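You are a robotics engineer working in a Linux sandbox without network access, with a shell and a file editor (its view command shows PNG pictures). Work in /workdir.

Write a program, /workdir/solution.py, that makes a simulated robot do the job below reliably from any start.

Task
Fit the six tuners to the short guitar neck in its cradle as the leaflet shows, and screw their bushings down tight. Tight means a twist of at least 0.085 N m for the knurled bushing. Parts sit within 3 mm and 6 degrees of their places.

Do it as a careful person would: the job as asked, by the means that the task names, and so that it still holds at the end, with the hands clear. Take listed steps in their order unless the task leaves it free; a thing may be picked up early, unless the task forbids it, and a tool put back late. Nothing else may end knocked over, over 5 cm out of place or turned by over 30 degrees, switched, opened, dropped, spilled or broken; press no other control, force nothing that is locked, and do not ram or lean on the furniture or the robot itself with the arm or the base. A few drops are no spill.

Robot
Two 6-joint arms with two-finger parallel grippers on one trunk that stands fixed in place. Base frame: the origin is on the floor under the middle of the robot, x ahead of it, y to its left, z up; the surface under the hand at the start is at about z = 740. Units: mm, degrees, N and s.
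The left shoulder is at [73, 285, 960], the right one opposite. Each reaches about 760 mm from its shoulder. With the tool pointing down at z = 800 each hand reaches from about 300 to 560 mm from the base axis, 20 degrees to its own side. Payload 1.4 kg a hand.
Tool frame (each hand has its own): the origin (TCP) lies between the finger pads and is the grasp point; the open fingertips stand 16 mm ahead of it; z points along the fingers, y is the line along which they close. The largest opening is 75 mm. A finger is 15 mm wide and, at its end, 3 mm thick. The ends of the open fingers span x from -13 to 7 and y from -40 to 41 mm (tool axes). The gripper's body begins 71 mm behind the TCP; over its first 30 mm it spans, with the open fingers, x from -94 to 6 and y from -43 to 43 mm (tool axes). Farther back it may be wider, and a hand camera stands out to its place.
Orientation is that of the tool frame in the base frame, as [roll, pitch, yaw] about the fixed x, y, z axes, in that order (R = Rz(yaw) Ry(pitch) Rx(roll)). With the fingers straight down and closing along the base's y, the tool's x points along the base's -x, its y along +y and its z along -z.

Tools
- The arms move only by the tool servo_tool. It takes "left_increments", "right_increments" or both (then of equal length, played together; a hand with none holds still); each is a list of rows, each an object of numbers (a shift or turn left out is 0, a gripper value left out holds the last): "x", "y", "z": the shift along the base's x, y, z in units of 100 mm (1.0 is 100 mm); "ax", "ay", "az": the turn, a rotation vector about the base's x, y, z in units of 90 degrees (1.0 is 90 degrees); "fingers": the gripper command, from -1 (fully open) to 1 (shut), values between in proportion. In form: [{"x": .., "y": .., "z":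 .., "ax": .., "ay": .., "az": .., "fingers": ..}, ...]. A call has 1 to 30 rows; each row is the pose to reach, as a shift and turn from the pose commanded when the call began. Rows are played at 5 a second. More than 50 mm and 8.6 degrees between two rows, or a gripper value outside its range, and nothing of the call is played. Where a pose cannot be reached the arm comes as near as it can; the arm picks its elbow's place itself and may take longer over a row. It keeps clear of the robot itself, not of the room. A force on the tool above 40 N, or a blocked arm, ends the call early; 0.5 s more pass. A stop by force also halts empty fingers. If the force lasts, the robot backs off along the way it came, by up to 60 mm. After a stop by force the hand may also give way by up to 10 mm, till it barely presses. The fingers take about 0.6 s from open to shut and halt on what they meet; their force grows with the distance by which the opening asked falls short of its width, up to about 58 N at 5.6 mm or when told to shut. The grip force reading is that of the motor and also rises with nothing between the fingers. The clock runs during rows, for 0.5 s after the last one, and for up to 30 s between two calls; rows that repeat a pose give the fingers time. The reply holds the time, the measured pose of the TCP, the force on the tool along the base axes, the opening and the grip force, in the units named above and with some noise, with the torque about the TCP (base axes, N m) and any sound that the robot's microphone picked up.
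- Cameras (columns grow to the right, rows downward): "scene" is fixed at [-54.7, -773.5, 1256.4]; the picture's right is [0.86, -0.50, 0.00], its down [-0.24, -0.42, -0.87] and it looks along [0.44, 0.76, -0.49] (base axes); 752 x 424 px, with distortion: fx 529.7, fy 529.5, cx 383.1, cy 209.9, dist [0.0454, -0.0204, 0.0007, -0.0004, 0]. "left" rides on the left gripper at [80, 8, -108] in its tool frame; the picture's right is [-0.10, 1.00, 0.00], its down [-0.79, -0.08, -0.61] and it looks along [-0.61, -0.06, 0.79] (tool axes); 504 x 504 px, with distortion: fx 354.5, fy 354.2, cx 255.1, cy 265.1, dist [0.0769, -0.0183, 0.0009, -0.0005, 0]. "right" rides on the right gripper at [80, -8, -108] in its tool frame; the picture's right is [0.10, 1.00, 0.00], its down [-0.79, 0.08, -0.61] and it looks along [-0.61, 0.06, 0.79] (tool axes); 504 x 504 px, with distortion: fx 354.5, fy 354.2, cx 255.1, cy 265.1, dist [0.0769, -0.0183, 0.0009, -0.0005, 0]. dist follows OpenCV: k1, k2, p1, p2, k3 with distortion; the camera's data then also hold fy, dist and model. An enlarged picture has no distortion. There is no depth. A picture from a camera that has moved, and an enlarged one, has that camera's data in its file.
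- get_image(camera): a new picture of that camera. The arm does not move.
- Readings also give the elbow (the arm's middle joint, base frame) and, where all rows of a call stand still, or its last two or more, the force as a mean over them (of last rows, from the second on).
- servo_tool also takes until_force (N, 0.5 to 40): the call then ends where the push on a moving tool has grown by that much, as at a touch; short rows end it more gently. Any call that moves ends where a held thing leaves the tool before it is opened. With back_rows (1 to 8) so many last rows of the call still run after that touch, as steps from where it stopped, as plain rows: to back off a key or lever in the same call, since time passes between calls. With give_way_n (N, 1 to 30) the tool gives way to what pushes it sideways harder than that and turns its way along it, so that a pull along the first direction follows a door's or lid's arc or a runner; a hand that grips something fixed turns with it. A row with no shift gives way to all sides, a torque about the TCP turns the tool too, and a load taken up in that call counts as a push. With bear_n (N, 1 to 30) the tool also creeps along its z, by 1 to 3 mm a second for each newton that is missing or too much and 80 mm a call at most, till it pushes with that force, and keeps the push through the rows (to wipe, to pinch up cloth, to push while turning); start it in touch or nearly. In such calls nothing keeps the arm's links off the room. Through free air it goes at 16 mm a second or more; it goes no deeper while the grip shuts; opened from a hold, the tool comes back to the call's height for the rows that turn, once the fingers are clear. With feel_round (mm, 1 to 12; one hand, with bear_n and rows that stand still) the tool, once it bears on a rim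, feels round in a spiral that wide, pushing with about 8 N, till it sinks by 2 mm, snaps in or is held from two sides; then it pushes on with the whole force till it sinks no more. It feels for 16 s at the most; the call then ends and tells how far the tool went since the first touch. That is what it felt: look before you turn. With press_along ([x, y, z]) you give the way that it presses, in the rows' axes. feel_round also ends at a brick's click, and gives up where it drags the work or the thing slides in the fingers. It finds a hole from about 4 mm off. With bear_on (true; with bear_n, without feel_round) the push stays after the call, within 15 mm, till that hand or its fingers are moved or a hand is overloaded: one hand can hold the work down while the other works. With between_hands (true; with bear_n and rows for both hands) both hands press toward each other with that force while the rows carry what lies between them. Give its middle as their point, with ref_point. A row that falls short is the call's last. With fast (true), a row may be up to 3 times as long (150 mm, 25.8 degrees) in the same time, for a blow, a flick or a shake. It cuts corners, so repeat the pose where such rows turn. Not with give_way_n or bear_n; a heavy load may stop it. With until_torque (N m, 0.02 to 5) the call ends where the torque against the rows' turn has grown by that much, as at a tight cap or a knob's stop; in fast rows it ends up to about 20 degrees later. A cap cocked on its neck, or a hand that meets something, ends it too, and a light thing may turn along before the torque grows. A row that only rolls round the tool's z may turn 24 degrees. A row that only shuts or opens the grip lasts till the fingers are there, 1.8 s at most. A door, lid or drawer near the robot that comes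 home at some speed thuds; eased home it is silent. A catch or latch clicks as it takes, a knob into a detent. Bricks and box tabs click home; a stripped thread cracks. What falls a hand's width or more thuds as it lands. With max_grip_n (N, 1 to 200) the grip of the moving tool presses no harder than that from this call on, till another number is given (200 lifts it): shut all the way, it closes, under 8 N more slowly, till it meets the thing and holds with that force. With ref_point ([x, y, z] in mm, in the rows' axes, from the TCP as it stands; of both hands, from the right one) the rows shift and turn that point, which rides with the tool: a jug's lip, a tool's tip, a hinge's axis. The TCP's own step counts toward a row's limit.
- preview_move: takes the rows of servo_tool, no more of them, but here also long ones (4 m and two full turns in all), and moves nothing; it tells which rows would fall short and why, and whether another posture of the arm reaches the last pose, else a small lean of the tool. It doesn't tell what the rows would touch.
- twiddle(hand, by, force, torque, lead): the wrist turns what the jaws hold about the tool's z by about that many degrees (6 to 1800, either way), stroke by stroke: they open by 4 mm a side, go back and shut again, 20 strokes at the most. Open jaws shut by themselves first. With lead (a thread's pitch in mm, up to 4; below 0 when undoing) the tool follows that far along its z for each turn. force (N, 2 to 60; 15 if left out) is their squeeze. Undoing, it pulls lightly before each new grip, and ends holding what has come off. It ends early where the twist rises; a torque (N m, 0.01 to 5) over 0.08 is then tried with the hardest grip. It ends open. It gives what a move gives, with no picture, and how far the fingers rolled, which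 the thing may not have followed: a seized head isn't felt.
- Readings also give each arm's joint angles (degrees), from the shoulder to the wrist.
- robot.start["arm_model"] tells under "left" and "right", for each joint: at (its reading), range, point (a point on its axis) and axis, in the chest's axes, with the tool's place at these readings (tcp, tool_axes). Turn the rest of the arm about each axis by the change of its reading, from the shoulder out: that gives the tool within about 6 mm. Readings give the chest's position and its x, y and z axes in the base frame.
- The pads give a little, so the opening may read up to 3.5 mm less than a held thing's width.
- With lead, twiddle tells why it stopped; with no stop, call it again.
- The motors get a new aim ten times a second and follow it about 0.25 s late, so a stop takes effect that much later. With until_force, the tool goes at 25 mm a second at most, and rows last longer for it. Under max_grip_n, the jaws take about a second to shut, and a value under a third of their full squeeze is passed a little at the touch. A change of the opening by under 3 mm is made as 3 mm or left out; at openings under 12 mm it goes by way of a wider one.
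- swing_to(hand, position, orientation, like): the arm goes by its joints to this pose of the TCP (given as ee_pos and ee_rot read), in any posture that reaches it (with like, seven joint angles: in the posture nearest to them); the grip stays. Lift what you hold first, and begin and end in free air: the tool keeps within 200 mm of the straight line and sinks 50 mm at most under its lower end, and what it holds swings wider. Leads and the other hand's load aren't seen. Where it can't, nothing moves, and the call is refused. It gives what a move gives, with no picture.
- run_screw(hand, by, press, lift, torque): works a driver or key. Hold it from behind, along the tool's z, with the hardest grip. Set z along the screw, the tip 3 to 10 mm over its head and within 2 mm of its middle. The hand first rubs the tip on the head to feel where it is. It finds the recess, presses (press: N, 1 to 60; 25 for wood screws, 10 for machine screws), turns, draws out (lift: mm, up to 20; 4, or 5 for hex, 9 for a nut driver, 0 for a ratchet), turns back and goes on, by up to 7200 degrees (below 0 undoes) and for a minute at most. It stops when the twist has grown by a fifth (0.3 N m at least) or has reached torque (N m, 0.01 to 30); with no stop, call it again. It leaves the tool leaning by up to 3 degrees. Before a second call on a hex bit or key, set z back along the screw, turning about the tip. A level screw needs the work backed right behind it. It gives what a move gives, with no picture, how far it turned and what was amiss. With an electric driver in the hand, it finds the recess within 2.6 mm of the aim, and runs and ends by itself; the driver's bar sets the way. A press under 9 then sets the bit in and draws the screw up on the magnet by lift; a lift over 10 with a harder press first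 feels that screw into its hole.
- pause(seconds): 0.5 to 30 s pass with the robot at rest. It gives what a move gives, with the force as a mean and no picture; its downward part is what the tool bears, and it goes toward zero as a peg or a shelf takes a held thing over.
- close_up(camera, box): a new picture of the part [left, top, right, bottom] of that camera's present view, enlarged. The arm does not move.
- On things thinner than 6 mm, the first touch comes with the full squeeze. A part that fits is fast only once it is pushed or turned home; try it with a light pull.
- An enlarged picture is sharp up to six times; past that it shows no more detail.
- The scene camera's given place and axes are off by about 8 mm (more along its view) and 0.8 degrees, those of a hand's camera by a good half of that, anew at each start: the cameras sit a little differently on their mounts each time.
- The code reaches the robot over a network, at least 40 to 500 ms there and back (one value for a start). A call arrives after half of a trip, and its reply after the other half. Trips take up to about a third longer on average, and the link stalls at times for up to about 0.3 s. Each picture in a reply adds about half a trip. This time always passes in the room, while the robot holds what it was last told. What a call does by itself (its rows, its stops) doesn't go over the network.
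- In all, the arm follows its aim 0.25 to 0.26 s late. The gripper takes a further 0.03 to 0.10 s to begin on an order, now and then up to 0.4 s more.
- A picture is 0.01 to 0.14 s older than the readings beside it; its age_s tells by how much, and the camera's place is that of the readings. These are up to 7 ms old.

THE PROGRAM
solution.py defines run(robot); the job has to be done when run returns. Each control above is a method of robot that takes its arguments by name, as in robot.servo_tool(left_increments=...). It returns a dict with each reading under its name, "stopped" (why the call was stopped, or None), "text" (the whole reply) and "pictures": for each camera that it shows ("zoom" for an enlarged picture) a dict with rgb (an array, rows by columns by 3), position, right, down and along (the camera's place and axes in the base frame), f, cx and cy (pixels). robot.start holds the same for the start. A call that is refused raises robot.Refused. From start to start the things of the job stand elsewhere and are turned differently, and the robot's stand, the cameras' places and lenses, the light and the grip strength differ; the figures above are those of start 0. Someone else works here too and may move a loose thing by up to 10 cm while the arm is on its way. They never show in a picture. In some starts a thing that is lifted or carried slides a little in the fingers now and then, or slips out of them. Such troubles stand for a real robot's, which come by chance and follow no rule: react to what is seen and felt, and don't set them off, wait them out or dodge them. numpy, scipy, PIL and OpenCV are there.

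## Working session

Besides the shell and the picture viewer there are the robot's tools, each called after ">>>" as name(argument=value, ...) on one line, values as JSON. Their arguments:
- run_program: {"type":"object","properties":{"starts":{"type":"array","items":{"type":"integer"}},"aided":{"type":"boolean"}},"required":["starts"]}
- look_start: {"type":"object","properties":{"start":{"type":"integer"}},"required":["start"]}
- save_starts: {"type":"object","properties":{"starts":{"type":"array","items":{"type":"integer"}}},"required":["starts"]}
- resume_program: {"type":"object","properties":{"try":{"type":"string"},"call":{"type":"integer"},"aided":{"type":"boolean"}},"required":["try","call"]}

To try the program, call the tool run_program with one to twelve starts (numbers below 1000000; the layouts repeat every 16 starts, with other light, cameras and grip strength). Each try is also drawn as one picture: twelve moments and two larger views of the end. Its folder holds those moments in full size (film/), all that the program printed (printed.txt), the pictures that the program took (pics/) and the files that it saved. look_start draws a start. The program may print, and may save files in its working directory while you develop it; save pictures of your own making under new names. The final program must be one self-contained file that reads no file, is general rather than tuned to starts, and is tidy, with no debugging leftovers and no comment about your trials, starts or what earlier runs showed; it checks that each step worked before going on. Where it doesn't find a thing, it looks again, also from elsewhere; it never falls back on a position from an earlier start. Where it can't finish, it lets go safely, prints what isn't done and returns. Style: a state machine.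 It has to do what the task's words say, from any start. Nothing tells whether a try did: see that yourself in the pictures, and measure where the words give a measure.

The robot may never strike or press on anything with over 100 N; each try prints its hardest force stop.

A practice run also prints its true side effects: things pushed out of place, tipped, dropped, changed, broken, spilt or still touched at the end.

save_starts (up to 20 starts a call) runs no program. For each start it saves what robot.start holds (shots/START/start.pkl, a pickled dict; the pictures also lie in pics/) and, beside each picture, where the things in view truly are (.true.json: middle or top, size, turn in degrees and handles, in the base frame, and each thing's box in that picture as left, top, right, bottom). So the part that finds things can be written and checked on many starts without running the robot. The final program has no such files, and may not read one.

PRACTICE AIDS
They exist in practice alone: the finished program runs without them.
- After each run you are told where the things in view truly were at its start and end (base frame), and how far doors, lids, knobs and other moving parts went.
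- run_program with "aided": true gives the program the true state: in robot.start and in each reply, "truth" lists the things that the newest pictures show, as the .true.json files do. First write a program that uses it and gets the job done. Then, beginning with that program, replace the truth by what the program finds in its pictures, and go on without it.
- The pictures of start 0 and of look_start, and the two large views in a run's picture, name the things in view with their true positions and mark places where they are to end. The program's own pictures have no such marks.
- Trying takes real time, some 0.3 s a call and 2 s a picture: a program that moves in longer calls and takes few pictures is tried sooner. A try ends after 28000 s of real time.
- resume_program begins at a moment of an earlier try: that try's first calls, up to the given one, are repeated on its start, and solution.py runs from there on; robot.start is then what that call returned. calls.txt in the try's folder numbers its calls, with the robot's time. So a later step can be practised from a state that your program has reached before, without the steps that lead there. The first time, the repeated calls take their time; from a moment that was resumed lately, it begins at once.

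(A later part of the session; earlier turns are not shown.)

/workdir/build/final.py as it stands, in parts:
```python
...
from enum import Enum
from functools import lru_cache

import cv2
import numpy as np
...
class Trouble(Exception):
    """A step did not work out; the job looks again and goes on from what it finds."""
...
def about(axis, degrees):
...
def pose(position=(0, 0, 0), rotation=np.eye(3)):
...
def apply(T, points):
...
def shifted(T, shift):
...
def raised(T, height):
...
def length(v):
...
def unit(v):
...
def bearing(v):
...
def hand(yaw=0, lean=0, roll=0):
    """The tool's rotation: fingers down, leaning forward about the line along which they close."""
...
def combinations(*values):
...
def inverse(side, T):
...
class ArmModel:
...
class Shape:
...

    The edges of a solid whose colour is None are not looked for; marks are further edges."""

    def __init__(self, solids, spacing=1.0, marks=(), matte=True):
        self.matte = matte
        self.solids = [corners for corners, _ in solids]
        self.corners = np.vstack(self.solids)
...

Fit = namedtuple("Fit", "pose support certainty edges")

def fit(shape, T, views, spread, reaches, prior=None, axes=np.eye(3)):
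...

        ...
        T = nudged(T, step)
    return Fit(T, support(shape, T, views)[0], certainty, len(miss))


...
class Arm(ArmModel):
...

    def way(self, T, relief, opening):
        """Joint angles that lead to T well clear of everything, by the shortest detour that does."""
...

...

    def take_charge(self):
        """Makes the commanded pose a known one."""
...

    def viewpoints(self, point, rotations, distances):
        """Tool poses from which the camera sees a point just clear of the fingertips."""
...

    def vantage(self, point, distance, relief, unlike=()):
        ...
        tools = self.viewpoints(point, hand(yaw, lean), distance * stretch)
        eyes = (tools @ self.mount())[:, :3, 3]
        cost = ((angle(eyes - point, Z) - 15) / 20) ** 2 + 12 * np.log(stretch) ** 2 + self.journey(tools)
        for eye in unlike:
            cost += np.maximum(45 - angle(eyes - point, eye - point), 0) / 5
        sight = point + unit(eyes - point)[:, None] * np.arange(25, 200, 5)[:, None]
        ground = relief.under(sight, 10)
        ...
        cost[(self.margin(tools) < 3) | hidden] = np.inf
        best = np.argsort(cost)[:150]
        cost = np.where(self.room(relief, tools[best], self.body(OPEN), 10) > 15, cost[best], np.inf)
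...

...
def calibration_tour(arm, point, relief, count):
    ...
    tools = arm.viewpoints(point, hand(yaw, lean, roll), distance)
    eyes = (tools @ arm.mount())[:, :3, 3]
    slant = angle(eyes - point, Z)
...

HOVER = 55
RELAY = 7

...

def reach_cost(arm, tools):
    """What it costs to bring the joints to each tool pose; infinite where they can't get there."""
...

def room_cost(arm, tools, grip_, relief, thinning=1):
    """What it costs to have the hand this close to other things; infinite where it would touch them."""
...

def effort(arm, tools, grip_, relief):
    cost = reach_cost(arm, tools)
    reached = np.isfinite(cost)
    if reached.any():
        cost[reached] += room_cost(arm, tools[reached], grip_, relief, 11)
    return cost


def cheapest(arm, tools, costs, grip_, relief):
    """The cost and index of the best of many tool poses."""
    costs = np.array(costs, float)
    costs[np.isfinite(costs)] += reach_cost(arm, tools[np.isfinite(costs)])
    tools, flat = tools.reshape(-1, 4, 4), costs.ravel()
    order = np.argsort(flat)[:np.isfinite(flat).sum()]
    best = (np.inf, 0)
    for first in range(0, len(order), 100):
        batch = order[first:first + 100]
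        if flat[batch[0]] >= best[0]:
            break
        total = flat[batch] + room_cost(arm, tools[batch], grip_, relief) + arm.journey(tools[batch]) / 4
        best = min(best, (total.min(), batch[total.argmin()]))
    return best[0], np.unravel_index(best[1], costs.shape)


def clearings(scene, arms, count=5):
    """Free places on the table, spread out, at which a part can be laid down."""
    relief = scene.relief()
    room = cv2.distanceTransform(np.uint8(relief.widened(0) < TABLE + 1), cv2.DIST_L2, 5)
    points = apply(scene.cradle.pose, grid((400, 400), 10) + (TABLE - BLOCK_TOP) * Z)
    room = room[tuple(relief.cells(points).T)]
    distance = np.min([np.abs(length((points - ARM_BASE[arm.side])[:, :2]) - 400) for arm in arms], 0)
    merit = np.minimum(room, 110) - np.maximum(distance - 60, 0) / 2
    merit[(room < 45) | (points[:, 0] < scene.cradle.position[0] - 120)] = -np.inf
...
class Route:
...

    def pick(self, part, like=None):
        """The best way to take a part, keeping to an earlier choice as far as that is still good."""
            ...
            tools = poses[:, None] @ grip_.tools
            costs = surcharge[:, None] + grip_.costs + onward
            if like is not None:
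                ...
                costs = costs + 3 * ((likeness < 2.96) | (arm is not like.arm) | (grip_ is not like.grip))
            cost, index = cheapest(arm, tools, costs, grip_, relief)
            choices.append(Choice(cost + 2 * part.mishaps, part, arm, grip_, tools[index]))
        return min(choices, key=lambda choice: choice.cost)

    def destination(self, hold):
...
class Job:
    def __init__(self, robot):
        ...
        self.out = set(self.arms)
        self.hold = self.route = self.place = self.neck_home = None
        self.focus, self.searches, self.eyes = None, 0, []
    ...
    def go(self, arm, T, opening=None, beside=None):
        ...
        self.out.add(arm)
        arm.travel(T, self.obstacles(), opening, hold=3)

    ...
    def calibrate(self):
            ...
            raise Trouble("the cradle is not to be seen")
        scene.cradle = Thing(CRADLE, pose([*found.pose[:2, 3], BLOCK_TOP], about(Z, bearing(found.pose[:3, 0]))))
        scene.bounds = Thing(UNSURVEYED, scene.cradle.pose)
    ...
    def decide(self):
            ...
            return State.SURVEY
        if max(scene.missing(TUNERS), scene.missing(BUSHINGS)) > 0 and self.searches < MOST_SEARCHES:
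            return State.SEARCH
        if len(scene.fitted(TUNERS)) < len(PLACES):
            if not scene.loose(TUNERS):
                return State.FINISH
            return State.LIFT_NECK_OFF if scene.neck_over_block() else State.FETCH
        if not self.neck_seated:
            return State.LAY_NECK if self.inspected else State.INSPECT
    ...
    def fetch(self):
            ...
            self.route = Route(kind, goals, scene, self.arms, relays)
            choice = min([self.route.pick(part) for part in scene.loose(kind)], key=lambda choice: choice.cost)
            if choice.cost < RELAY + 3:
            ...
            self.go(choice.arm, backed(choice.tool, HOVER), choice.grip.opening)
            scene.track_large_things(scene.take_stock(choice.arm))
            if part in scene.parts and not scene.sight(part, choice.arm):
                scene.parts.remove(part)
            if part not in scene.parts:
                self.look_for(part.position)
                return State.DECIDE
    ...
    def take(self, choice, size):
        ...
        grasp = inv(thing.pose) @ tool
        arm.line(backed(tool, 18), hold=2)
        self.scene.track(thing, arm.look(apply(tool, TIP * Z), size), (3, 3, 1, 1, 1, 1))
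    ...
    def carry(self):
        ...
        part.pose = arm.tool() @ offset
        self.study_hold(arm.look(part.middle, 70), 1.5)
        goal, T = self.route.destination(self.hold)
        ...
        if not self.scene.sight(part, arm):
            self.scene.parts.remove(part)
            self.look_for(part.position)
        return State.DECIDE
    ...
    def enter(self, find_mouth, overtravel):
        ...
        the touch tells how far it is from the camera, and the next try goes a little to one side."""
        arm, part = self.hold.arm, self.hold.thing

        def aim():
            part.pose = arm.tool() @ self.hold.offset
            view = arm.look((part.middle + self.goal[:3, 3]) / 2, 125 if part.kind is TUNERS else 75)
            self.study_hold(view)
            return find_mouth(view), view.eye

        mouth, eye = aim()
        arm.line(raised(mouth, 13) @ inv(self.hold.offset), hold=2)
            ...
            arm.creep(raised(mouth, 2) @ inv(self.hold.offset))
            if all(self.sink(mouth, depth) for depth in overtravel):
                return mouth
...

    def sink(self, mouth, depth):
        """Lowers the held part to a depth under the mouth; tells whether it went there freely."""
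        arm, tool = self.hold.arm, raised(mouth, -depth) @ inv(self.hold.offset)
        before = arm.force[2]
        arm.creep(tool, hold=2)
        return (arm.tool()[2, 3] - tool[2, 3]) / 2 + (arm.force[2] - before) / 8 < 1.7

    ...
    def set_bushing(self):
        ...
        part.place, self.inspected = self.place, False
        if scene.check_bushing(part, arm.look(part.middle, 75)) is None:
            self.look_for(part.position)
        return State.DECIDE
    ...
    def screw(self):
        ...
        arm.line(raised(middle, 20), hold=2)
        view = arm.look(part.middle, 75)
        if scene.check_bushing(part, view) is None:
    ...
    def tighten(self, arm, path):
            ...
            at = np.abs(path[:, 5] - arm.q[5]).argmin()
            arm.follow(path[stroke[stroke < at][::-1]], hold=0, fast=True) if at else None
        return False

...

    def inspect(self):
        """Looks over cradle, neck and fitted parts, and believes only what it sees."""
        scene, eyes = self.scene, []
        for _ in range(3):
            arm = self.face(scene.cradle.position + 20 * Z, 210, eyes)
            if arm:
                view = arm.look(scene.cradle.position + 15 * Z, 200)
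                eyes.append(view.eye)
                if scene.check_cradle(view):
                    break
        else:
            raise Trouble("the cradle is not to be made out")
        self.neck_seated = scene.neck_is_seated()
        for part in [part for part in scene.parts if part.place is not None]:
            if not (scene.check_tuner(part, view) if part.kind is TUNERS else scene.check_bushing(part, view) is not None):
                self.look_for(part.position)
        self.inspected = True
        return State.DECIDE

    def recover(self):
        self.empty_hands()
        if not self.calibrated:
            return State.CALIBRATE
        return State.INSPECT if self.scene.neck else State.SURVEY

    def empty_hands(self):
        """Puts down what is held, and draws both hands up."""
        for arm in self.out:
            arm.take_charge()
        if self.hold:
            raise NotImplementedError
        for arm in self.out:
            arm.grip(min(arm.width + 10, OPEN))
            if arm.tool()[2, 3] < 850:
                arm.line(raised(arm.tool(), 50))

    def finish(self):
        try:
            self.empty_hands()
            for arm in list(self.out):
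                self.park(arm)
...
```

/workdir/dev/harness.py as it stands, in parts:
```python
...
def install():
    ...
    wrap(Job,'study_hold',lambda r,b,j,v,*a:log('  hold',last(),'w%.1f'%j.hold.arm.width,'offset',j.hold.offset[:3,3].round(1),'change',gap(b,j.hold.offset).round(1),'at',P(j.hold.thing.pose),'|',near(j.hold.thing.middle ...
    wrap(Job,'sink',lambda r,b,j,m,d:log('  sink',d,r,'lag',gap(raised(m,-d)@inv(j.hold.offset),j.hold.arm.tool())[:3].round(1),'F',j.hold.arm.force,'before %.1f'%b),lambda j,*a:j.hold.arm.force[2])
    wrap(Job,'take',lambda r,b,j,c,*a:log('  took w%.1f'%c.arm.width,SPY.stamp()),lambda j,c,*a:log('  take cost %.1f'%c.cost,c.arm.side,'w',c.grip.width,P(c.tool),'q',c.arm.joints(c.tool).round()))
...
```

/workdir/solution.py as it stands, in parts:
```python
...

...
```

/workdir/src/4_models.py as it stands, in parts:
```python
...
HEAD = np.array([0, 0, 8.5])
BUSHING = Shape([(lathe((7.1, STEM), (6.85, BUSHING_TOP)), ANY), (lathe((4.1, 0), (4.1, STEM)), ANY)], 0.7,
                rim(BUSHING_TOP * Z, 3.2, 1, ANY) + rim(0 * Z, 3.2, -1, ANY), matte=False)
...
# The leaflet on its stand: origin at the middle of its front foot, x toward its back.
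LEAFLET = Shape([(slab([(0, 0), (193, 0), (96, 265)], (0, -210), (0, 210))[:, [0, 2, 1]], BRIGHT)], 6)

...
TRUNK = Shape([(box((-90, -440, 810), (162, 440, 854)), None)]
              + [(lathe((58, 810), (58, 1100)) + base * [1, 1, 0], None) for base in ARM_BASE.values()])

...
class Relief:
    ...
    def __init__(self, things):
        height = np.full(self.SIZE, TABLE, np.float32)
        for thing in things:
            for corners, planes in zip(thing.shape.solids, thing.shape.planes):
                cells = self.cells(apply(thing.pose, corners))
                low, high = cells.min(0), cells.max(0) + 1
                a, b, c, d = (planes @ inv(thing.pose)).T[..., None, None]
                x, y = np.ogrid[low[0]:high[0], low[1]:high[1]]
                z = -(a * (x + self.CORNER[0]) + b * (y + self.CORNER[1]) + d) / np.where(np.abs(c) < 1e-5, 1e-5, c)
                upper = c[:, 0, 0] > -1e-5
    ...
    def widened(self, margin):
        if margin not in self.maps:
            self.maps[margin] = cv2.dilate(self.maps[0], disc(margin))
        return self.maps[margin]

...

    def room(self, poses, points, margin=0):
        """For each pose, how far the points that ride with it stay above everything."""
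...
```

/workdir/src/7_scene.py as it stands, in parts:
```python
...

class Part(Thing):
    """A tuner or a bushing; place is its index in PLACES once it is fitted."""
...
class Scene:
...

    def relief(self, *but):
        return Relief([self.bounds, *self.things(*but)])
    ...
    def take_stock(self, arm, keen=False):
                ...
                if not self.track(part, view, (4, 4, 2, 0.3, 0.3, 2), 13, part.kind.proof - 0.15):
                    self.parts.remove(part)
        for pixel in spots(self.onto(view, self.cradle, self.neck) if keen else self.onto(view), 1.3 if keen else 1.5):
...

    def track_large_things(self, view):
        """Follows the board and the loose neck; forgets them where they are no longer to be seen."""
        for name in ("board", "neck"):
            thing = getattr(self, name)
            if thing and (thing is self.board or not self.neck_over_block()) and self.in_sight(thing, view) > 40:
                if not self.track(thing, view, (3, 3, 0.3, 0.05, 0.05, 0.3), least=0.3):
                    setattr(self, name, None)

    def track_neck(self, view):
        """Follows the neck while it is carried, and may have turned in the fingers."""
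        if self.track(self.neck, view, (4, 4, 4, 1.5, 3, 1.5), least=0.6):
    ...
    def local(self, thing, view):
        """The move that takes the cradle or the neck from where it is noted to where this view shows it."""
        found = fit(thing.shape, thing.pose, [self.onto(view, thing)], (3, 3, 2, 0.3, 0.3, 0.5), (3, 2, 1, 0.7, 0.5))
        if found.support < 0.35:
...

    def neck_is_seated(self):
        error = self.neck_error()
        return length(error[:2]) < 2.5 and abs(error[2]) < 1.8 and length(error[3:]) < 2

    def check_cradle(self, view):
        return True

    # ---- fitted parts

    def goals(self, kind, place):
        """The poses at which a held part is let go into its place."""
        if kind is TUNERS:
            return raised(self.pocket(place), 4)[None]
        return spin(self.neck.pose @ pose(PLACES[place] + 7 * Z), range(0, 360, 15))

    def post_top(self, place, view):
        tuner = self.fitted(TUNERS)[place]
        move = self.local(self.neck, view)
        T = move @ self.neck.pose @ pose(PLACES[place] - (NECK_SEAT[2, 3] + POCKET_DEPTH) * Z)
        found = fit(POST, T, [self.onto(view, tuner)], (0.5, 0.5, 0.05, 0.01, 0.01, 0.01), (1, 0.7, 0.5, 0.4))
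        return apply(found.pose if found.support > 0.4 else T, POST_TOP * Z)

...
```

View /workdir/tmp/a.png

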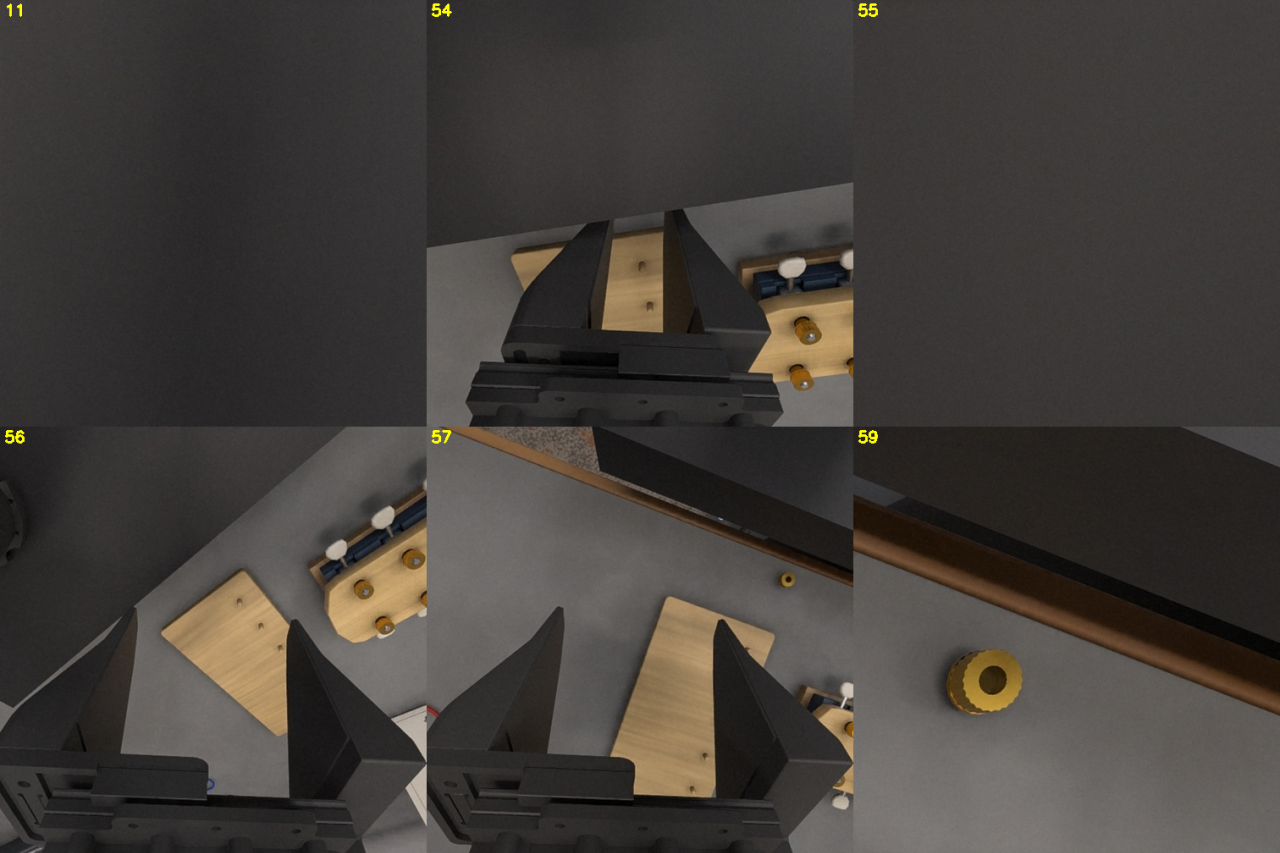

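```bash
cd /workdir; cat > dev/x3.py <<'E'
from harness import *
ld=lambda f:Unpick(open('/workdir/runs/'+f,'rb')).load()[0]
j0=ld('042_start0/states/FETCH_497.pkl'); j1=ld('042_start0/states/RECOVER_498.pkl')
a=j0.right; print('from',a.q,P(a.tool())); b=j1.right; print('stop',b.q,P(b.tool()),b.force,b.width)
sc=j0.scene; part=sc.loose(BUSHINGS)[0]
t=time.time(); c=j1.route.pick(part) ; print(time.time()-t)
goals=np.vstack([sc.goals(BUSHINGS,p) for p in j1.places]); r=Route(BUSHINGS,goals,sc,j0.arms,False); c=r.pick(part); print(c.cost,c.arm.side,P(c.tool))
path=a.way(backed(c.tool,HOVER),sc.relief(),25)
for q in path:
    T=a.tool_at(q); body=a.body(75); pts=apply(T,body); d=-TRUNK.depth(pts); print(q.round(),T[:3,3].round(),a.room(sc.relief(),T[None],body,0).round(),a.leeway(T[None],body).round(),d.min().round(),body[d.argmin()].round(),pts[d.argmin()].round())
E
cd dev; python3 x3.py
```

```text
from [ -6.55  22.23 104.56  79.17  11.21 -19.57] [ 268.9 -369.   914.6] t150.2 b-165
stop [ 13.28   0.82 144.27  46.41  -2.43  20.94] [ 178.6 -253.3  830.2] t165.9 b171 [-1.38  1.6   1.73] 24.8
7.365840435028076
2.3814664902859346 right [ 184.3 -239.   757.7] t169.7 b165
[  0.  15. 118.  66.   6.  -5.] [ 249. -321.  880.] [67.] [67.] 73.0 [ 5. 40. 14.] [ 235. -283.  866.]
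[  7.   8. 133.  53.   1.  11.] [ 221. -277.  845.] [43.] [43.] 35.0 [ 106.  -21. -122.] [ 151. -283.  992.]
[ 14.   1. 148.  38.  -4.  28.] [ 184. -239.  813.] [2.] [2.] 6.0 [  5. -41.   9.] [ 168. -277.  805.]
```

```bash
cd /workdir
cat > dev/x4.py <<'E'
from show import *
run='042_start0'
for n in (5,6,7,8,13,14,15,16,17,18,19,25,27,28,31,36,38,39,42,47,49,50,53):
    v=load(run,n); fs=v.d['fits']; out=[]
    tr=[t for t in v.d['truth'] if 'bushing' in t['name']]
    b=[f for f in fs if f[0]=='BUSHING'][-1]; nk=[f for f in fs if f[0]=='NECK'][-1]; po=[f for f in fs if f[0]=='POST']
    t=min(tr,key=lambda t:length(np.subtract(t['centre'],b[1][:3,3])))
    fr=fit(BUSHING,b[1],[screens(v,b)],(5,5,5,3,3,3),(1,.7,.5,.5,.4,.4))
    print(n,'true foot',np.subtract(t['centre'],[0,0,6]),'fit',b[1][:3,3].round(1),'free',fr.pose[:3,3].round(1),'sd %.2f'%inv(fr.certainty)[2,2]**.5,'neck %.2f'%nk[2],nk[1][:3,3].round(1),'post',[(round(p[2],2),(p[1][:3,3]+[0,0,POST_TOP]).round(1)) for p in po])
E
cd dev; python3 x4.py | sed 's/np.float64//g; s/array//g'; python3 show.py 042_start0 16,19,39,42 fit >/dev/null
```

```text
5 true foot [ 292. -145.  835.] fit [ 292.  -145.9  832.7] free [ 291.4 -145.8  833.6] sd 1.37 neck 0.92 [ 316.8 -105.1  789.6] post [((0.87), ([ 292.5, -147.2,  804.8]))]
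6 true foot [ 291. -147.  819.] fit [ 291.4 -147.5  817.2] free [ 290.7 -147.3  818. ] sd 1.38 neck 0.89 [ 317.1 -104.7  789.9] post [((0.82), ([ 293. , -146.9,  805.1]))]
7 true foot [ 291. -147.  811.] fit [ 292.  -147.1  809.4] free [ 291.8 -147.1  809.7] sd 1.54 neck 0.87 [ 317.1 -104.8  790.1] post [((0.74), ([ 292.9, -147. ,  805.3]))]
8 true foot [ 293. -147.  792.] fit [ 292.9 -146.8  790. ] free [ 292.2 -146.6  791.5] sd 1.65 neck 0.84 [ 316.1 -104.4  789.9] post []
13 true foot [ 343. -107.  837.] fit [ 341.9 -105.9  834.6] free [ 341.5 -106.1  835.2] sd 1.60 neck 0.89 [ 315.1 -103.4  789.6] post [((0.9), ([ 339.2, -104.1,  804.7]))]
14 true foot [ 339. -105.  819.] fit [ 338.5 -104.   817.3] free [ 337.7 -104.3  818.4] sd 1.57 neck 0.90 [ 316.4 -103.5  789.4] post [((0.84), ([ 340.4, -104.3,  804.5]))]
15 true foot [ 339. -104.  810.] fit [ 340.2 -104.4  808.2] free [ 341.3 -104.   806.8] sd 1.74 neck 0.92 [ 317.2 -104.6  789.6] post [((0.75), ([ 341.4, -105.2,  804.7]))]
16 true foot [ 339. -104.  805.] fit [ 339.9 -105.4  801.8] free [ 341.1 -105.   800.4] sd 1.73 neck 0.92 [ 317.  -105.4  788.4] post [((0.26), ([ 341. , -105.7,  803.5]))]
17 true foot [ 342. -104.  817.] fit [ 340.6 -104.6  816.7] free [ 340.6 -104.6  816.7] sd 1.49 neck 0.93 [ 316.4 -105.   789.5] post [((0.88), ([ 340.2, -105.7,  804.5]))]
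18 true foot [ 339. -106.  810.] fit [ 338.7 -106.9  809.1] free [ 338.8 -106.8  809. ] sd 1.63 neck 0.92 [ 317.4 -104.2  789.8] post [((0.71), ([ 341.5, -104.7,  804.8]))]
19 true foot [ 341. -105.  792.] fit [ 339.8 -105.   793.3] free [ 340.3 -104.8  792. ] sd 1.69 neck 0.73 [ 316.6 -104.   789.6] post []
25 true foot [ 339. -145.  834.] fit [ 339.9 -145.1  832.1] free [ 339.6 -145.9  833.3] sd 1.52 neck 0.81 [ 317.3 -105.5  790.4] post [((0.86), ([ 341.3, -148.2,  805.6]))]
27 true foot [ 342. -148.  813.] fit [ 342.5 -147.7  810.8] free [ 342.9 -146.8  809.8] sd 1.67 neck 0.74 [ 317.1 -105.4  790.4] post [((0.79), ([ 341.1, -148. ,  805.6]))]
28 true foot [ 340. -149.  805.] fit [ 339.8 -149.3  801.5] free [ 339.5 -150.2  802.7] sd 1.57 neck 0.75 [ 316.5 -105.8  789.6] post [((0.46), ([ 340.3, -147.9,  804.8]))]
31 true foot [ 341. -147.  792.] fit [ 341.6 -147.5  790.3] free [ 341.3 -148.3  792.1] sd 1.71 neck 0.72 [ 317.3 -105.8  790.1] post []
36 true foot [338. -60. 829.] fit [338.4 -60.9 827.5] free [338.4 -61.7 828.6] sd 1.48 neck 0.66 [ 317.7 -105.   790.2] post [((0.89), ([341.4, -63.9, 805.2]))]
38 true foot [341. -64. 813.] fit [340.7 -64.  810.4] free [340.6 -62.8 809. ] sd 1.72 neck 0.65 [ 317.2 -105.5  790.3] post [((0.79), ([341. , -64. , 805.2]))]
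39 true foot [341. -64. 805.] fit [341.7 -65.5 801.8] free [341.7 -66.2 802.7] sd 1.58 neck 0.63 [ 317.3 -106.9  790.3] post [((0.45), ([341.3, -65. , 805.2]))]
42 true foot [341. -63. 792.] fit [340.2 -63.6 792.2] free [340.1 -63.1 791.1] sd 1.82 neck 0.39 [ 316.2 -104.7  792.2] post []
47 true foot [ 291. -101.  836.] fit [ 291.3 -102.3  834.6] free [ 290.9 -102.3  835.2] sd 1.61 neck 0.94 [ 316.9 -105.4  789.1] post [((0.87), ([ 292.9, -105.7,  804.2]))]
49 true foot [ 292. -105.  811.] fit [ 292.3 -105.1  809.4] free [ 292.7 -104.9  808.9] sd 2.00 neck 0.91 [ 316.9 -104.5  789.9] post [((0.76), ([ 293. , -104.9,  804.9]))]
50 true foot [ 293. -105.  804.] fit [ 291.7 -105.1  801.7] free [ 292.8 -105.   800.3] sd 1.80 neck 0.90 [ 316.8 -104.5  787.8] post [((0.11), ([ 292.9, -104.5,  802.9]))]
53 true foot [ 293. -105.  792.] fit [ 292.2 -104.7  790.6] free [ 291.8 -104.7  791.3] sd 1.68 neck 0.86 [ 316.2 -104.2  788.8] post []
```

View /workdir/tmp/a.png

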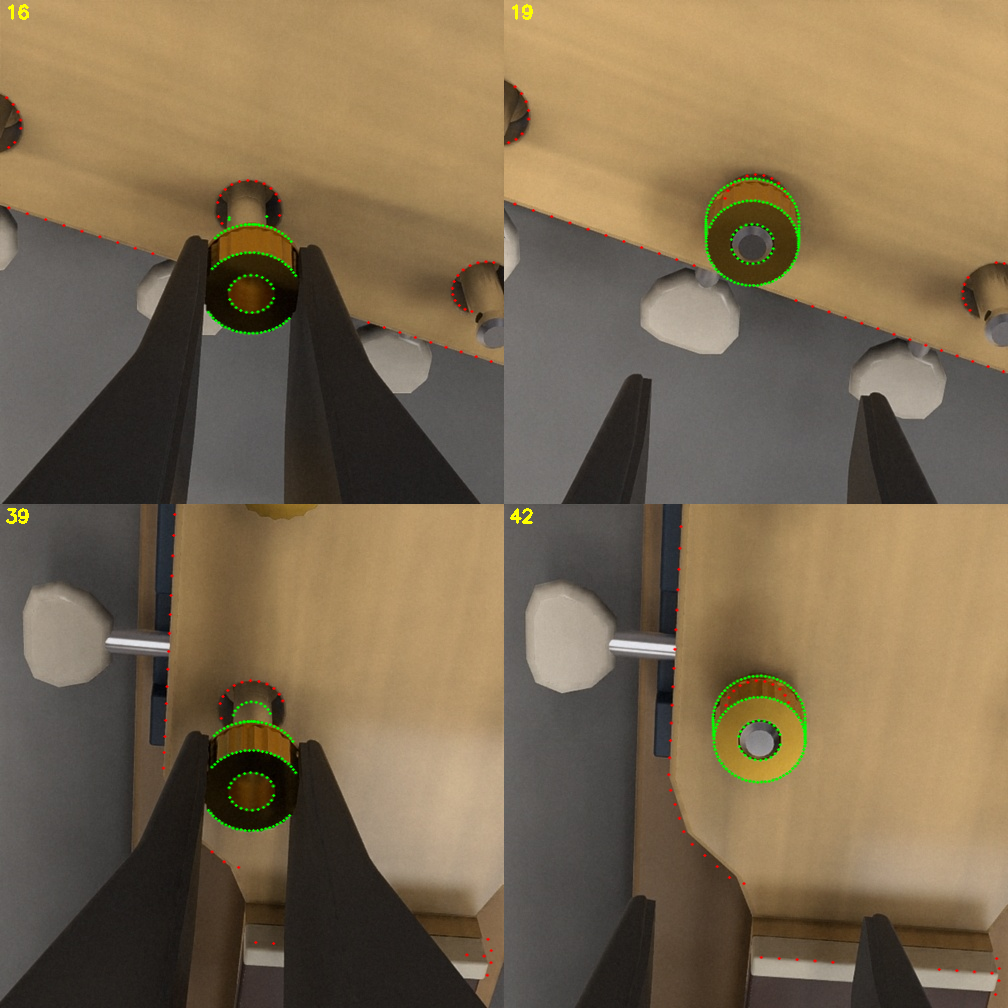

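```bash
cd /workdir; cat > dev/x5.py <<'E'
from show import *
def B(r0,r1,rh,top=12): return Shape([(lathe((r0, STEM), (r1, top)), ANY), (lathe((4.1, 0), (4.1, STEM)), ANY)], 0.7,rim(top * Z, rh, 1, ANY) + rim(0 * Z, rh, -1, ANY), matte=False)
sets={'table':[('042_start0',n) for n in(2,3,10,22,23,33,34,44)],'far':[('036_start0',n) for n in(39,40,41,42,51,52)],'carry':[('042_start0',n) for n in(4,12,24,35,46)],'hand':[('042_start0',n) for n in(5,6,13,14,17,25,26,36,37,47,48)],'post':[('042_start0',n) for n in(8,19,31,42,53)]}
for par in[(7.1,6.85,3.2),(7.0,6.85,3.2),(7,6.75,3.2),(6.95,6.75,3.1),(6.9,6.8,3.1),(6.9,6.9,3.1)]:
    S=B(*par); line=str(par)
    for k,L in sets.items():
        e=[];su=[]
        for run,n in L:
            v=load(run,n); b=max([f for f in v.d['fits'] if f[0]=='BUSHING'],key=lambda f:f[2])
            t=min([t for t in v.d['truth'] if 'bushing' in t['name']],key=lambda t:length(np.subtract(t['centre'],b[1][:3,3])))
            fr=fit(S,b[1],[screens(v,b)],(9,9,9,3,3,3),(1,.7,.5,.5,.4,.4)); e.append(fr.pose[2,3]-t['centre'][2]+6); su.append(fr.support)
        line+=' %s %.1f+-%.1f (%.2f)'%(k,np.mean(e),np.std(e),np.mean(su))
    print(line)
E
cd dev; python3 x5.py
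```

```text
(7.1, 6.85, 3.2) table -1.5+-0.6 (0.91) far -1.4+-1.1 (0.93) carry -0.9+-0.5 (0.90) hand -0.9+-0.5 (0.90) post -0.4+-0.5 (0.92)
(7.0, 6.85, 3.2) table -0.9+-0.6 (0.91) far -0.6+-0.9 (0.93) carry -0.5+-0.5 (0.90) hand -0.5+-0.5 (0.91) post 0.4+-0.5 (0.92)
(7, 6.75, 3.2) table 0.4+-0.6 (0.91) far 1.8+-0.8 (0.93) carry 0.3+-0.5 (0.90) hand 0.2+-0.5 (0.91) post 1.7+-0.5 (0.92)
(6.95, 6.75, 3.1) table 0.9+-0.7 (0.91) far 2.5+-0.8 (0.93) carry 0.5+-0.5 (0.90) hand 0.5+-0.5 (0.91) post 2.1+-0.4 (0.92)
(6.9, 6.8, 3.1) table 0.4+-0.6 (0.90) far 1.4+-0.7 (0.93) carry 0.2+-0.6 (0.91) hand 0.1+-0.9 (0.91) post 1.8+-0.4 (0.92)
(6.9, 6.9, 3.1) table -1.3+-0.6 (0.89) far -1.4+-0.8 (0.93) carry -0.6+-0.6 (0.90) hand -1.1+-1.0 (0.91) post 0.2+-0.4 (0.91)
```

```bash
cd /workdir; python3 - <<'E'
import re
def edit(p,*pairs):
    s=open(p).read()
    for a,b in pairs:
        assert s.count(a)==1,(p,a,s.count(a))
        s=s.replace(a,b)
    open(p,'w').write(s)
def between(p,a,b,new):
    s=open(p).read(); i=s.index(a); j=s.index(b,i) if b else len(s); open(p,'w').write(s[:i]+new+s[j:])
open('dev/ed.py','w').write('''def edit(p,*pairs):
    p='/workdir/src/'+p+'.py'; s=open(p).read()
    for a,b in pairs:
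        assert s.count(a)==1,(p,a,s.count(a))
        s=s.replace(a,b)
    open(p,'w').write(s)
def span(p,a,b,new):
    p='/workdir/src/'+p+'.py'; s=open(p).read(); assert s.count(a)==1,(a,s.count(a)); i=s.index(a); j=s.index(b,i) if b else len(s); open(p,'w').write(s[:i]+new+s[j:])
''')
E
cd dev; python3 - <<'E'
from ed import *
edit('3_vision',('''marks are further edges."""

    def __init__(self, solids, spacing=1.0, marks=(), matte=True):
        self.matte = matte''','''marks are further edges.
    The hands keep a berth from it beyond their usual margins."""

    def __init__(self, solids, spacing=1.0, marks=(), matte=True, berth=0):
        self.matte, self.berth = matte, berth'''),
 ('"pose support certainty edges"','"pose support certainty"'),('certainty, len(miss))','certainty)'))
edit('4_models',('lathe((7.1, STEM), (6.85, BUSHING_TOP))','lathe((7, STEM), (6.8, BUSHING_TOP))'),
 ('[:, [0, 2, 1]], BRIGHT)], 6)','[:, [0, 2, 1]], BRIGHT)], 6, berth=8)'),
 ('for base in ARM_BASE.values()])','for base in ARM_BASE.values()], berth=3)'),
 ('''                low, high = cells.min(0), cells.max(0) + 1
''','''                low, high = np.clip([cells.min(0) - berth, cells.max(0) + berth + 1], 0, self.SIZE)
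'''),
 ('''        for thing in things:
            for corners''','''        for thing in things:
            berth = thing.shape.berth
            for corners'''),
 ('+ d) / np.where','+ d - berth) / np.where'),
 ('''            self.maps[margin] = cv2.dilate(self.maps[0], disc(margin))
''','''            self.maps[margin] = cv2.dilate(self.maps[0], disc(margin) if margin < 10 else np.ones((2 * margin + 1,) * 2))
'''),
 ('''    def room(self, poses''','''    def hides(self, point, eyes, margin):
        """For each eye, whether something stands between it and a point."""
        sight = point + unit(eyes - point)[:, None] * np.arange(15, 200, 5)[:, None]
        ground = self.under(sight, margin)
        return ((sight[..., 2] < ground) & (ground > self.under(point, margin) + 5)).any(1)

    def room(self, poses'''))
span('5_motion','    def way(self','    def take_charge','''    def roomy(self, relief, tools, body):
        """For each tool pose, whether the arm may pass through it at speed, when it strays from its path."""
        return np.minimum(self.room(relief, tools, body[::5], 25), apply(tools, body[::5])[..., 2].min(1) - CLUTTER) > 15

    def exits(self, tool, relief, body):
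        """Straight ways from a tool pose to where it is roomy, as joint angles."""
        outward = (tool[:3, 3] - ARM_BASE[self.side]) * [1, 1, 0]
        rise, share = combinations([0, 20, 45, 80, 120, 170, 230], [0, 0.15, 0.4, 1])
        shifts = np.outer(rise, Z) + np.outer(share, unit(outward) * (350 - length(outward)))
        for shift in shifts[self.roomy(relief, shifted(tool, shifts), body)]:
            tools = shifted(tool, np.outer(np.linspace(0, 1, int(np.ceil(length(shift) / 25)) + 1), shift))
            room, margin = self.room(relief, tools, body[::2], 5), self.margin(tools)
            if room.min() >= min(room[0], 10) and margin.min() >= min(margin[0], 0) - 2:
                yield self.joints(tools)

    def travel(self, T, relief, opening=None):
        """Goes to T: slowly out of close quarters and into them, and quickly in between."""
        openings = self.width, opening or self.width
        exits = [list(self.exits(end, relief, self.body(width))) for end, width in zip((self.tool_at(self.q), T), openings)]
        for out, back in sorted(product(*exits), key=lambda ways: len(ways[0]) + len(ways[1])):
            corners = out[-1], back[-1]
            if self.roomy(relief, self.tool_at(between(self.side, corners, (20, 6))), self.body(*openings)).all():
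                if len(out) > 1:
                    self.follow(out[1:], hold=0)
                path = [*between(self.side, corners, (60, 13)), back[-1], *back[::-1]]
                self.follow(path, 5 if path[-1][2] < 45 else 1 + (len(back) > 1), opening=opening, fast=True)
                return
        raise Trouble(f"there is no clear way for the {self.side} arm")

''')
span('5_motion','        sight = point + unit(eyes','        best = np.argsort','''        cost[(self.margin(tools) < 3) | relief.hides(point, eyes, 10)] = np.inf
''')
edit('5_motion',('''        eyes = (tools @ self.mount())[:, :3, 3]
        cost =''','''        eyes = self.eyes(tools)
        cost ='''),('eyes = (tools @ arm.mount())[:, :3, 3]','eyes = arm.eyes(tools)'),
 ('''    def viewpoints(''','''    def eyes(self, tools):
        return apply(tools, self.mount()[:3, 3])

    def viewpoints('''))
edit('1_geometry',('from functools import lru_cache\n','from functools import lru_cache\nfrom itertools import product\n'))
span('8_planning','def reach_cost','def room_cost','''def reachable(arm, tools):
    """Whether the fingers point down well enough and the joints stay within their ranges."""
    good = (tools[..., 2, 2] < -0.45) & (np.abs(tools[..., 2, 1]) < 0.6)
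    if good.any():
        q = inverse(arm.side, tools[good])
        good[good] = ((q > JOINT_LOW) & (q < JOINT_HIGH)).all(-1)
    return good


def reach_cost(arm, tools):
    """What it costs to bring the joints to each tool pose; infinite where they can't get there."""
    margin = np.minimum(arm.margin(tools), arm.margin(raised(tools, HOVER)))
    elbow = arm.joints(tools)[:, 2]
    return np.where(margin > 1, np.maximum(8 - margin, 0) / 4 + np.maximum(55 - elbow, 0) / 10, np.inf)


''')
span('8_planning','def effort','def clearings','''def effort(arm, tools, grip_, relief):
    """The cost of each tool pose, from a rough outline of the hand."""
    cost, good = np.full(tools.shape[:-2], np.inf), reachable(arm, tools)
    if good.any():
        cost[good] = reach_cost(arm, tools[good]) + room_cost(arm, tools[good], grip_, relief, 11)
    return cost


def cheapest(arm, tools, costs, grip_, relief, watched=None, bound=np.inf):
    """The cost and index of the best of many tool poses, over which the camera sees a watched point.

    The cost is infinite if none of them costs less than the bound."""
    shape, tools, costs = costs.shape, tools.reshape(-1, 4, 4), costs.ravel()
    order = np.argsort(costs)[:(costs < bound).sum()]
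    order, best = order[reachable(arm, tools[order])], (np.inf, 0)
    for batch in np.split(order, range(150, len(order), 150)):
        batch = batch[costs[batch] < bound]
        if len(batch) == 0:
            break
        total = costs[batch] + reach_cost(arm, tools[batch]) + arm.journey(tools[batch]) / 4
        if watched is not None:
            for height, surcharge in ((HOVER, np.inf), (LAST_LOOK, 2)):
                total[relief.hides(watched, arm.eyes(backed(tools[batch], height)), 5)] += surcharge
        hopeful = total + room_cost(arm, tools[batch], grip_, relief, 11) < bound
        if hopeful.any():
            total = total[hopeful] + room_cost(arm, tools[batch[hopeful]], grip_, relief)
            if total.min() < bound:
                bound, best = total.min(), (total.min(), batch[hopeful][total.argmin()])
    return best[0], np.unravel_index(best[1], shape)


''')
edit('8_planning',('HOVER = 55\n','HOVER, LAST_LOOK = 55, 18\n'),
 ('def pick(self, part, like=None):','def pick(self, part, like=None, bound=np.inf):'),
 ('costs = surcharge[:, None] + grip_.costs + onward','costs = surcharge[:, None] + grip_.costs + onward + 2 * part.mishaps'),
 ('''            cost, index = cheapest(arm, tools, costs, grip_, relief)
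            choices.append(Choice(cost + 2 * part.mishaps, part, arm, grip_, tools[index]))
        return min(choices, key=lambda choice: choice.cost)
''','''            cost, index = cheapest(arm, tools, costs, grip_, relief, part.anchor, bound)
            choices.append(Choice(cost, part, arm, grip_, tools[index]))
            bound = min(bound, cost)
        return min(choices, key=lambda choice: choice.cost)

    def easiest(self, parts):
        choice = self.pick(parts[0])
        for part in parts[1:]:
            choice = min(choice, self.pick(part, bound=choice.cost), key=lambda choice: choice.cost)
        return choice
'''))
span('7_scene','    def track_large_things','    def track_neck','''    def track_large_things(self, view):
        """Follows the board and the loose neck; tells whether they are still there, and forgets them if not."""
        if self.board and self.in_sight(self.board, view) > 40 and not self.track(self.board, view, ON_TABLE, least=0.3):
            self.board = None
            return False
        if not self.neck_over_block() and self.in_sight(self.neck, view) > 40 and not self.track(self.neck, view, ON_TABLE):
            self.neck = None
        return self.neck is not None

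''')
span('7_scene','    def neck_is_seated','    # ---- fitted parts','''    def neck_is_seated(self):
        """Whether the neck lies level, at the height at which it rests on the tuners and in the saddle."""
        _, _, height, pitch, roll, _ = np.abs(self.neck_error())
        return height < 2 and pitch < 0.6 and roll < 1.8

    def track_cradle(self, view):
        """Follows the cradle, or the neck where that lies on it; tells whether the view shows it."""
        if self.neck.position[2] > BLOCK_TOP:
            if not self.track_neck(view):
                return False
            T = self.neck.pose @ inv(NECK_SEAT) if self.neck_is_seated() else self.cradle.pose
        else:
            found = find_cradle(self.onto(view, self.cradle), LEVEL[:2] + (1, 0.3, 0.3, 3))
            if found.support < 0.4:
                return False
            T = found.pose
        if (strides(gap(self.cradle.pose, T)) > (2.5, 1)).any():
            self.cradle.pose = flat_on(T, BLOCK_TOP)
        return True

''')
edit('7_scene',('class Part(Thing):','''ON_TABLE = (3, 3, 0.3, 0.05, 0.05, 0.3)


def flat_on(T, z):
    return pose([*T[:2, 3], z], about(Z, bearing(T[:3, 0])))


class Part(Thing):'''),
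('(3, 3, 2, 0.3, 0.3, 0.5), (3, 2, 1, 0.7, 0.5))','(3, 3, 1, 0.3, 0.3, 0.5), (3, 2, 1, 0.7, 0.5))'))
edit('9_job',
 ('pose([*found.pose[:2, 3], BLOCK_TOP], about(Z, bearing(found.pose[:3, 0])))','flat_on(found.pose, BLOCK_TOP)'),
 ('arm.travel(T, self.obstacles(), opening, hold=3)','arm.travel(T, self.obstacles(), opening)'),
 ('self.hold = self.route = self.place = self.neck_home = None','self.hold = self.route = self.places = self.place = self.goal = self.neck_home = None'),
 ('choice = min([self.route.pick(part) for part in scene.loose(kind)], key=lambda choice: choice.cost)','choice = self.route.easiest(scene.loose(kind))'),
 ('''            scene.track_large_things(scene.take_stock(choice.arm))
''','''            if not scene.track_large_things(scene.take_stock(choice.arm)):
                self.look_for(part.position)
                return State.SURVEY
'''),
 ('arm.line(backed(tool, 18), hold=2)','arm.line(backed(tool, LAST_LOOK), hold=2)'),
 ('self.study_hold(arm.look(part.middle, 70), 1.5)','self.study_hold(arm.look(part.middle, 70), 3)'),
 ('125 if part.kind is TUNERS else 75)','125 if part.kind is TUNERS else 100)'),
 ('''        if scene.check_bushing(part, arm.look(part.middle, 75)) is None:''','''        if scene.check_bushing(part, arm.look(part.middle, 100)) is None:'''),
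 ('view = arm.look(part.middle, 75)','view = arm.look(part.middle, 100)'),
 ('scene.check_bushing(part, arm.look(part.middle, 75))\n        part.tight = tight and height is not None and height < 1.5','scene.check_bushing(part, arm.look(part.middle, 100))\n        part.tight = tight and height is not None and height < 2.5'),
 ('''        if max(scene.missing(TUNERS), scene.missing(BUSHINGS)) > 0''','''        if len(scene.fitted(TUNERS)) < len(PLACES) and scene.neck_over_block():
            return State.FINISH if scene.fitted(BUSHINGS) else State.LIFT_NECK_OFF
        if max(scene.missing(TUNERS), scene.missing(BUSHINGS)) > 0'''),
 ('''            if not scene.loose(TUNERS):
                return State.FINISH
            return State.LIFT_NECK_OFF if scene.neck_over_block() else State.FETCH
''','''            return State.FETCH if scene.loose(TUNERS) else State.FINISH
'''),
 ('''            self.study_hold(view)
            return find''','''            self.study_hold(view)
            if (strides(gap(planned, self.hold.offset)) > (5, 8)).any():
                raise Trouble(f"the {part.kind.name} has slid in the fingers")
            return find'''),
 ('        arm, part = self.hold.arm, self.hold.thing\n','        arm, part, _, planned = self.hold\n'),
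 ('''            if all(self.sink(mouth, depth) for depth in overtravel):''','''            unloaded = arm.force[2]
            if all(self.sink(mouth, depth, unloaded) for depth in overtravel):'''),
 ('def sink(self, mouth, depth):','def sink(self, mouth, depth, unloaded):'),
 ('        before = arm.force[2]\n',''),('(arm.force[2] - before) / 8','(arm.force[2] - unloaded) / 8'),
 ('''            arm.follow(path[stroke[stroke < at][::-1]], hold=0, fast=True) if at else None
''','''            arm.follow(path[stroke[stroke <= at][::-1]], hold=0, fast=True)
'''),
)
span('9_job','    def inspect(self)','    def finish(self)','''    def inspect(self):
        """Looks over cradle, neck and fitted parts, and believes only what it sees."""
        scene, eyes = self.scene, []
        for distance, size in ((210, 220), (260, 300), (330, 500)):
            arm = self.face(scene.cradle.position + 20 * Z, distance, eyes)
            if arm:
                view = arm.look(scene.cradle.position + 15 * Z, size)
                eyes.append(view.eye)
                if scene.track_cradle(view):
                    break
        else:
            scene.neck = None
            raise Trouble("the cradle or the neck on it is not to be made out")
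        self.neck_seated = scene.neck_is_seated()
        bushings = scene.fitted(BUSHINGS)
        for place, tuner in scene.fitted(TUNERS).items():
            if not bushings and not scene.check_tuner(tuner, view):
                self.look_for(tuner.position)
        for bushing in bushings.values():
            if not bushing.tight and scene.check_bushing(bushing, view) is None:
                self.look_for(bushing.position)
        self.inspected = True
        return State.DECIDE

    def recover(self):
        """Gives a part that is still held a second chance; else empties the hands and takes a fresh look."""
        if self.holding() and isinstance(self.hold.thing, Part) and self.hold.thing.mishaps < 2:
            self.hold.thing.mishaps += 1
            self.rise(self.hold.arm)
            return State.CARRY
        self.empty_hands()
        if not self.calibrated:
            return State.CALIBRATE
        return State.INSPECT if self.scene.neck else State.SURVEY

    def holding(self):
        return self.hold is not None and self.hold.arm.width > 0.6 * self.hold.grip.width

    def rise(self, arm):
        tool = arm.tool()
        heights = np.arange(0, np.clip(BLOCK_TOP + 100 - tool[2, 3], 1, 70), 5)
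        arm.line(raised(tool, heights[arm.margin(raised(tool, heights)) > -2].max(initial=0)), stride=8, hold=2)

    def empty_hands(self):
        if self.hold:
            arm, thing = self.hold.arm, self.hold.thing
            try:
                if self.holding():
                    self.put_away()
            except Trouble as trouble:
                print(f"Letting go where the hand is: {trouble}")
                self.set_down()
            self.hold, arm.load = None, np.zeros((0, 3))
            self.scene.forget(thing)
            self.look_for(arm.tool()[:3, 3])
        for arm in self.out:
            if arm.width < 50:
                arm.grip(arm.width + 12)
            self.rise(arm)

    def put_away(self):
        """Lays what is held on a free part of the table."""
        arm, thing, grip_, offset = self.hold
        self.rise(arm)
        if thing is self.scene.neck:
            arm.line(raised(self.neck_home, LIFT + 10) @ inv(offset), stride=15)
            return self.lay_down(self.neck_home)
        rotation = arm.tool()[:3, :3]
        height = 1.5 - (arm.body() @ rotation[2]).min()
        tools = pose(clearings(self.scene, [arm])[:, None] + height * Z, about(Z, np.arange(0, 360, 15)) @ rotation)
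        cost, index = cheapest(arm, raised(tools, 3), np.zeros(tools.shape[:2]), grip_, self.obstacles())
        if cost == np.inf:
            raise Trouble("there is no free place within reach")
        self.go(arm, raised(tools[index], HOVER))
        self.lay_down(tools[index] @ offset)

    def set_down(self):
        """Lowers the hand till it touches, and opens it."""
        arm, tool = self.hold.arm, self.hold.arm.tool()
        try:
            arm.line(raised(tool, TABLE - apply(tool, arm.body())[:, 2].min()), stride=5, until_force=7)
        except Trouble as trouble:
            print(f"Touched down: {trouble}")
        self.let_go()

''')
edit('9_job',('''            if part in scene.parts and not scene.sight(part, choice.arm):
                scene.parts.remove(part)
            if part not in scene.parts:
''','''            if part not in scene.parts or not scene.sight(part, choice.arm):
                scene.forget(part)
'''),('''            self.scene.parts.remove(part)
''','''            self.scene.forget(part)
'''))
edit('7_scene',('''    def relief(self''','''    def forget(self, thing):
        self.parts = [part for part in self.parts if part is not thing]
        if thing is self.neck:
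            self.neck = None

    def relief(self'''))
s=open('/workdir/src/7_scene.py').read().replace('self.parts.remove(part)','self.forget(part)'); open('/workdir/src/7_scene.py','w').write(s)
s=open('harness.py').read().replace("lambda r,b,j,m,d:log('  sink'","lambda r,b,j,m,d,u:log('  sink'").replace("'before %.1f'%b","'before %.1f'%u"); open('harness.py','w').write(s)
E
cd ..; python3 dev/go.py RECOVER,INSPECT 042_start0:488
```

```text
/workdir/runs/042_start0/states/FETCH_488.pkl
```

>>> resume_program(try="042_start0", call=488, aided=true)

```text
start 0: the program ran to its end; ended at 747 s after 0 calls; force stops 0; side effects: none; picture: runs/043_start0/film.png
truly, at the start (base frame, mm): short guitar neck middle [472.0, 124.0, 753.0], turned -88.0 degrees; sealed tuner middle [332.0, -445.0, 760.0], turned -9.0 degrees; sealed tuner middle [625.0, -275.0, 760.0], turned -54.0 degrees; sealed tuner middle [337.0, -310.0, 769.0], turned 180.0 degrees; sealed tuner middle [397.0, -320.0, 769.0], turned -163.0 degrees; sealed tuner middle [207.0, -170.0, 760.0], turned -8.0 degrees; sealed tuner middle [526.0, -226.0, 760.0], turned -2.0 degrees; knurled bushing middle [215.0, -1.0, 746.0], turned -2.0 degrees; knurled bushing middle [347.0, -204.0, 746.0], turned 155.0 degrees; knurled bushing middle [331.0, -257.0, 755.0], turned -41.0 degrees; knurled bushing middle [396.0, -188.0, 746.0], turned -160.0 degrees; knurled bushing middle [525.0, -289.0, 746.0], turned -42.0 degrees; tuner board middle [357.0, -285.0, 749.0], turned -90.0 degrees; neck cradle middle [317.0, 120.0, 765.0], turned -90.0 degrees; red patch lead middle [439.0, -567.0, 743.0]; tuner leaflet middle [663.0, -21.0, 873.0], turned -93.0 degrees
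truly, at the end (base frame, mm): short guitar neck middle [317.0, 113.0, 790.0], turned -90.0 degrees; sealed tuner middle [278.0, -147.0, 785.0], turned 90.0 degrees; sealed tuner middle [356.0, -63.0, 785.0], turned -91.0 degrees; sealed tuner middle [356.0, -105.0, 785.0], turned -90.0 degrees; sealed tuner middle [356.0, -147.0, 785.0], turned -90.0 degrees; sealed tuner middle [278.0, -105.0, 785.0], turned 91.0 degrees; sealed tuner middle [278.0, -63.0, 785.0], turned 90.0 degrees; knurled bushing middle [341.0, -105.0, 798.0], turned 14.0 degrees; knurled bushing middle [293.0, -105.0, 798.0], turned -132.0 degrees; knurled bushing middle [293.0, -147.0, 798.0], turned 33.0 degrees; knurled bushing middle [341.0, -147.0, 798.0], turned -117.0 degrees; knurled bushing middle [341.0, -63.0, 798.0], turned -58.0 degrees; tuner board middle [357.0, -285.0, 749.0], turned -90.0 degrees; neck cradle middle [317.0, 120.0, 765.0], turned -90.0 degrees; carton middle [317.0, 610.0, 750.0], turned 0.0 degrees; shipping box right front ear middle [268.0, 719.0, 741.0], turned to -0.0 degrees (shut 90.0, open 0.0)
truly, parts that move: shipping box right front ear turns from 90 (shut) to 0 (open) degrees: -0 at the start, -0 to -0 on the way, -0 at the end
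Trouble in FETCH: there is no way to take a bushing
[488 t=747 real=8 pics=0]
```

```bash
cd /workdir; cat > dev/x6.py <<'E'
from harness import *
ld=lambda f:Unpick(open('/workdir/runs/'+f,'rb')).load()[0]
j=ld('042_start0/states/FETCH_488.pkl'); sc=j.scene; part=sc.loose(BUSHINGS)[0]; a=j.right; rel=sc.relief(part); g=BUSHINGS.grips[0]
print(part.anchor)
for yaw in range(-90,91,30):
  for lean in range(-45,11,10):
    for roll in(0,20,-20):
      T=(pose(part.anchor,hand(yaw,lean,roll))@pose([0,0,3.5-TIP]))[None]
      if not reachable(a,T)[0]: continue
      r=a.room(rel,T,hand_skin(14,25),2)[0]
      if r>0: print(yaw,lean,roll,'reach %.1f room %.1f'%(reach_cost(a,T)[0],r),[bool(rel.hides(part.anchor,a.eyes(backed(T,h)),m)[0]) for h,m in((55,5),(55,0),(18,0))],a.eyes(backed(T,55)).round(),a.joints(T).round())
E
cd dev; python3 x6.py
```

```text
[ 177.57 -237.1   746.9 ]
0 -25 0 reach 0.0 room 0.5 [True, False, True] [[ 156. -245.  950.]] [[ 17.  30. 138.  33.  -7.  14.]]
0 -15 0 reach 0.0 room 1.8 [True, True, True] [[ 131. -245.  944.]] [[ 19.  20. 147.  25.  -5.  17.]]
```

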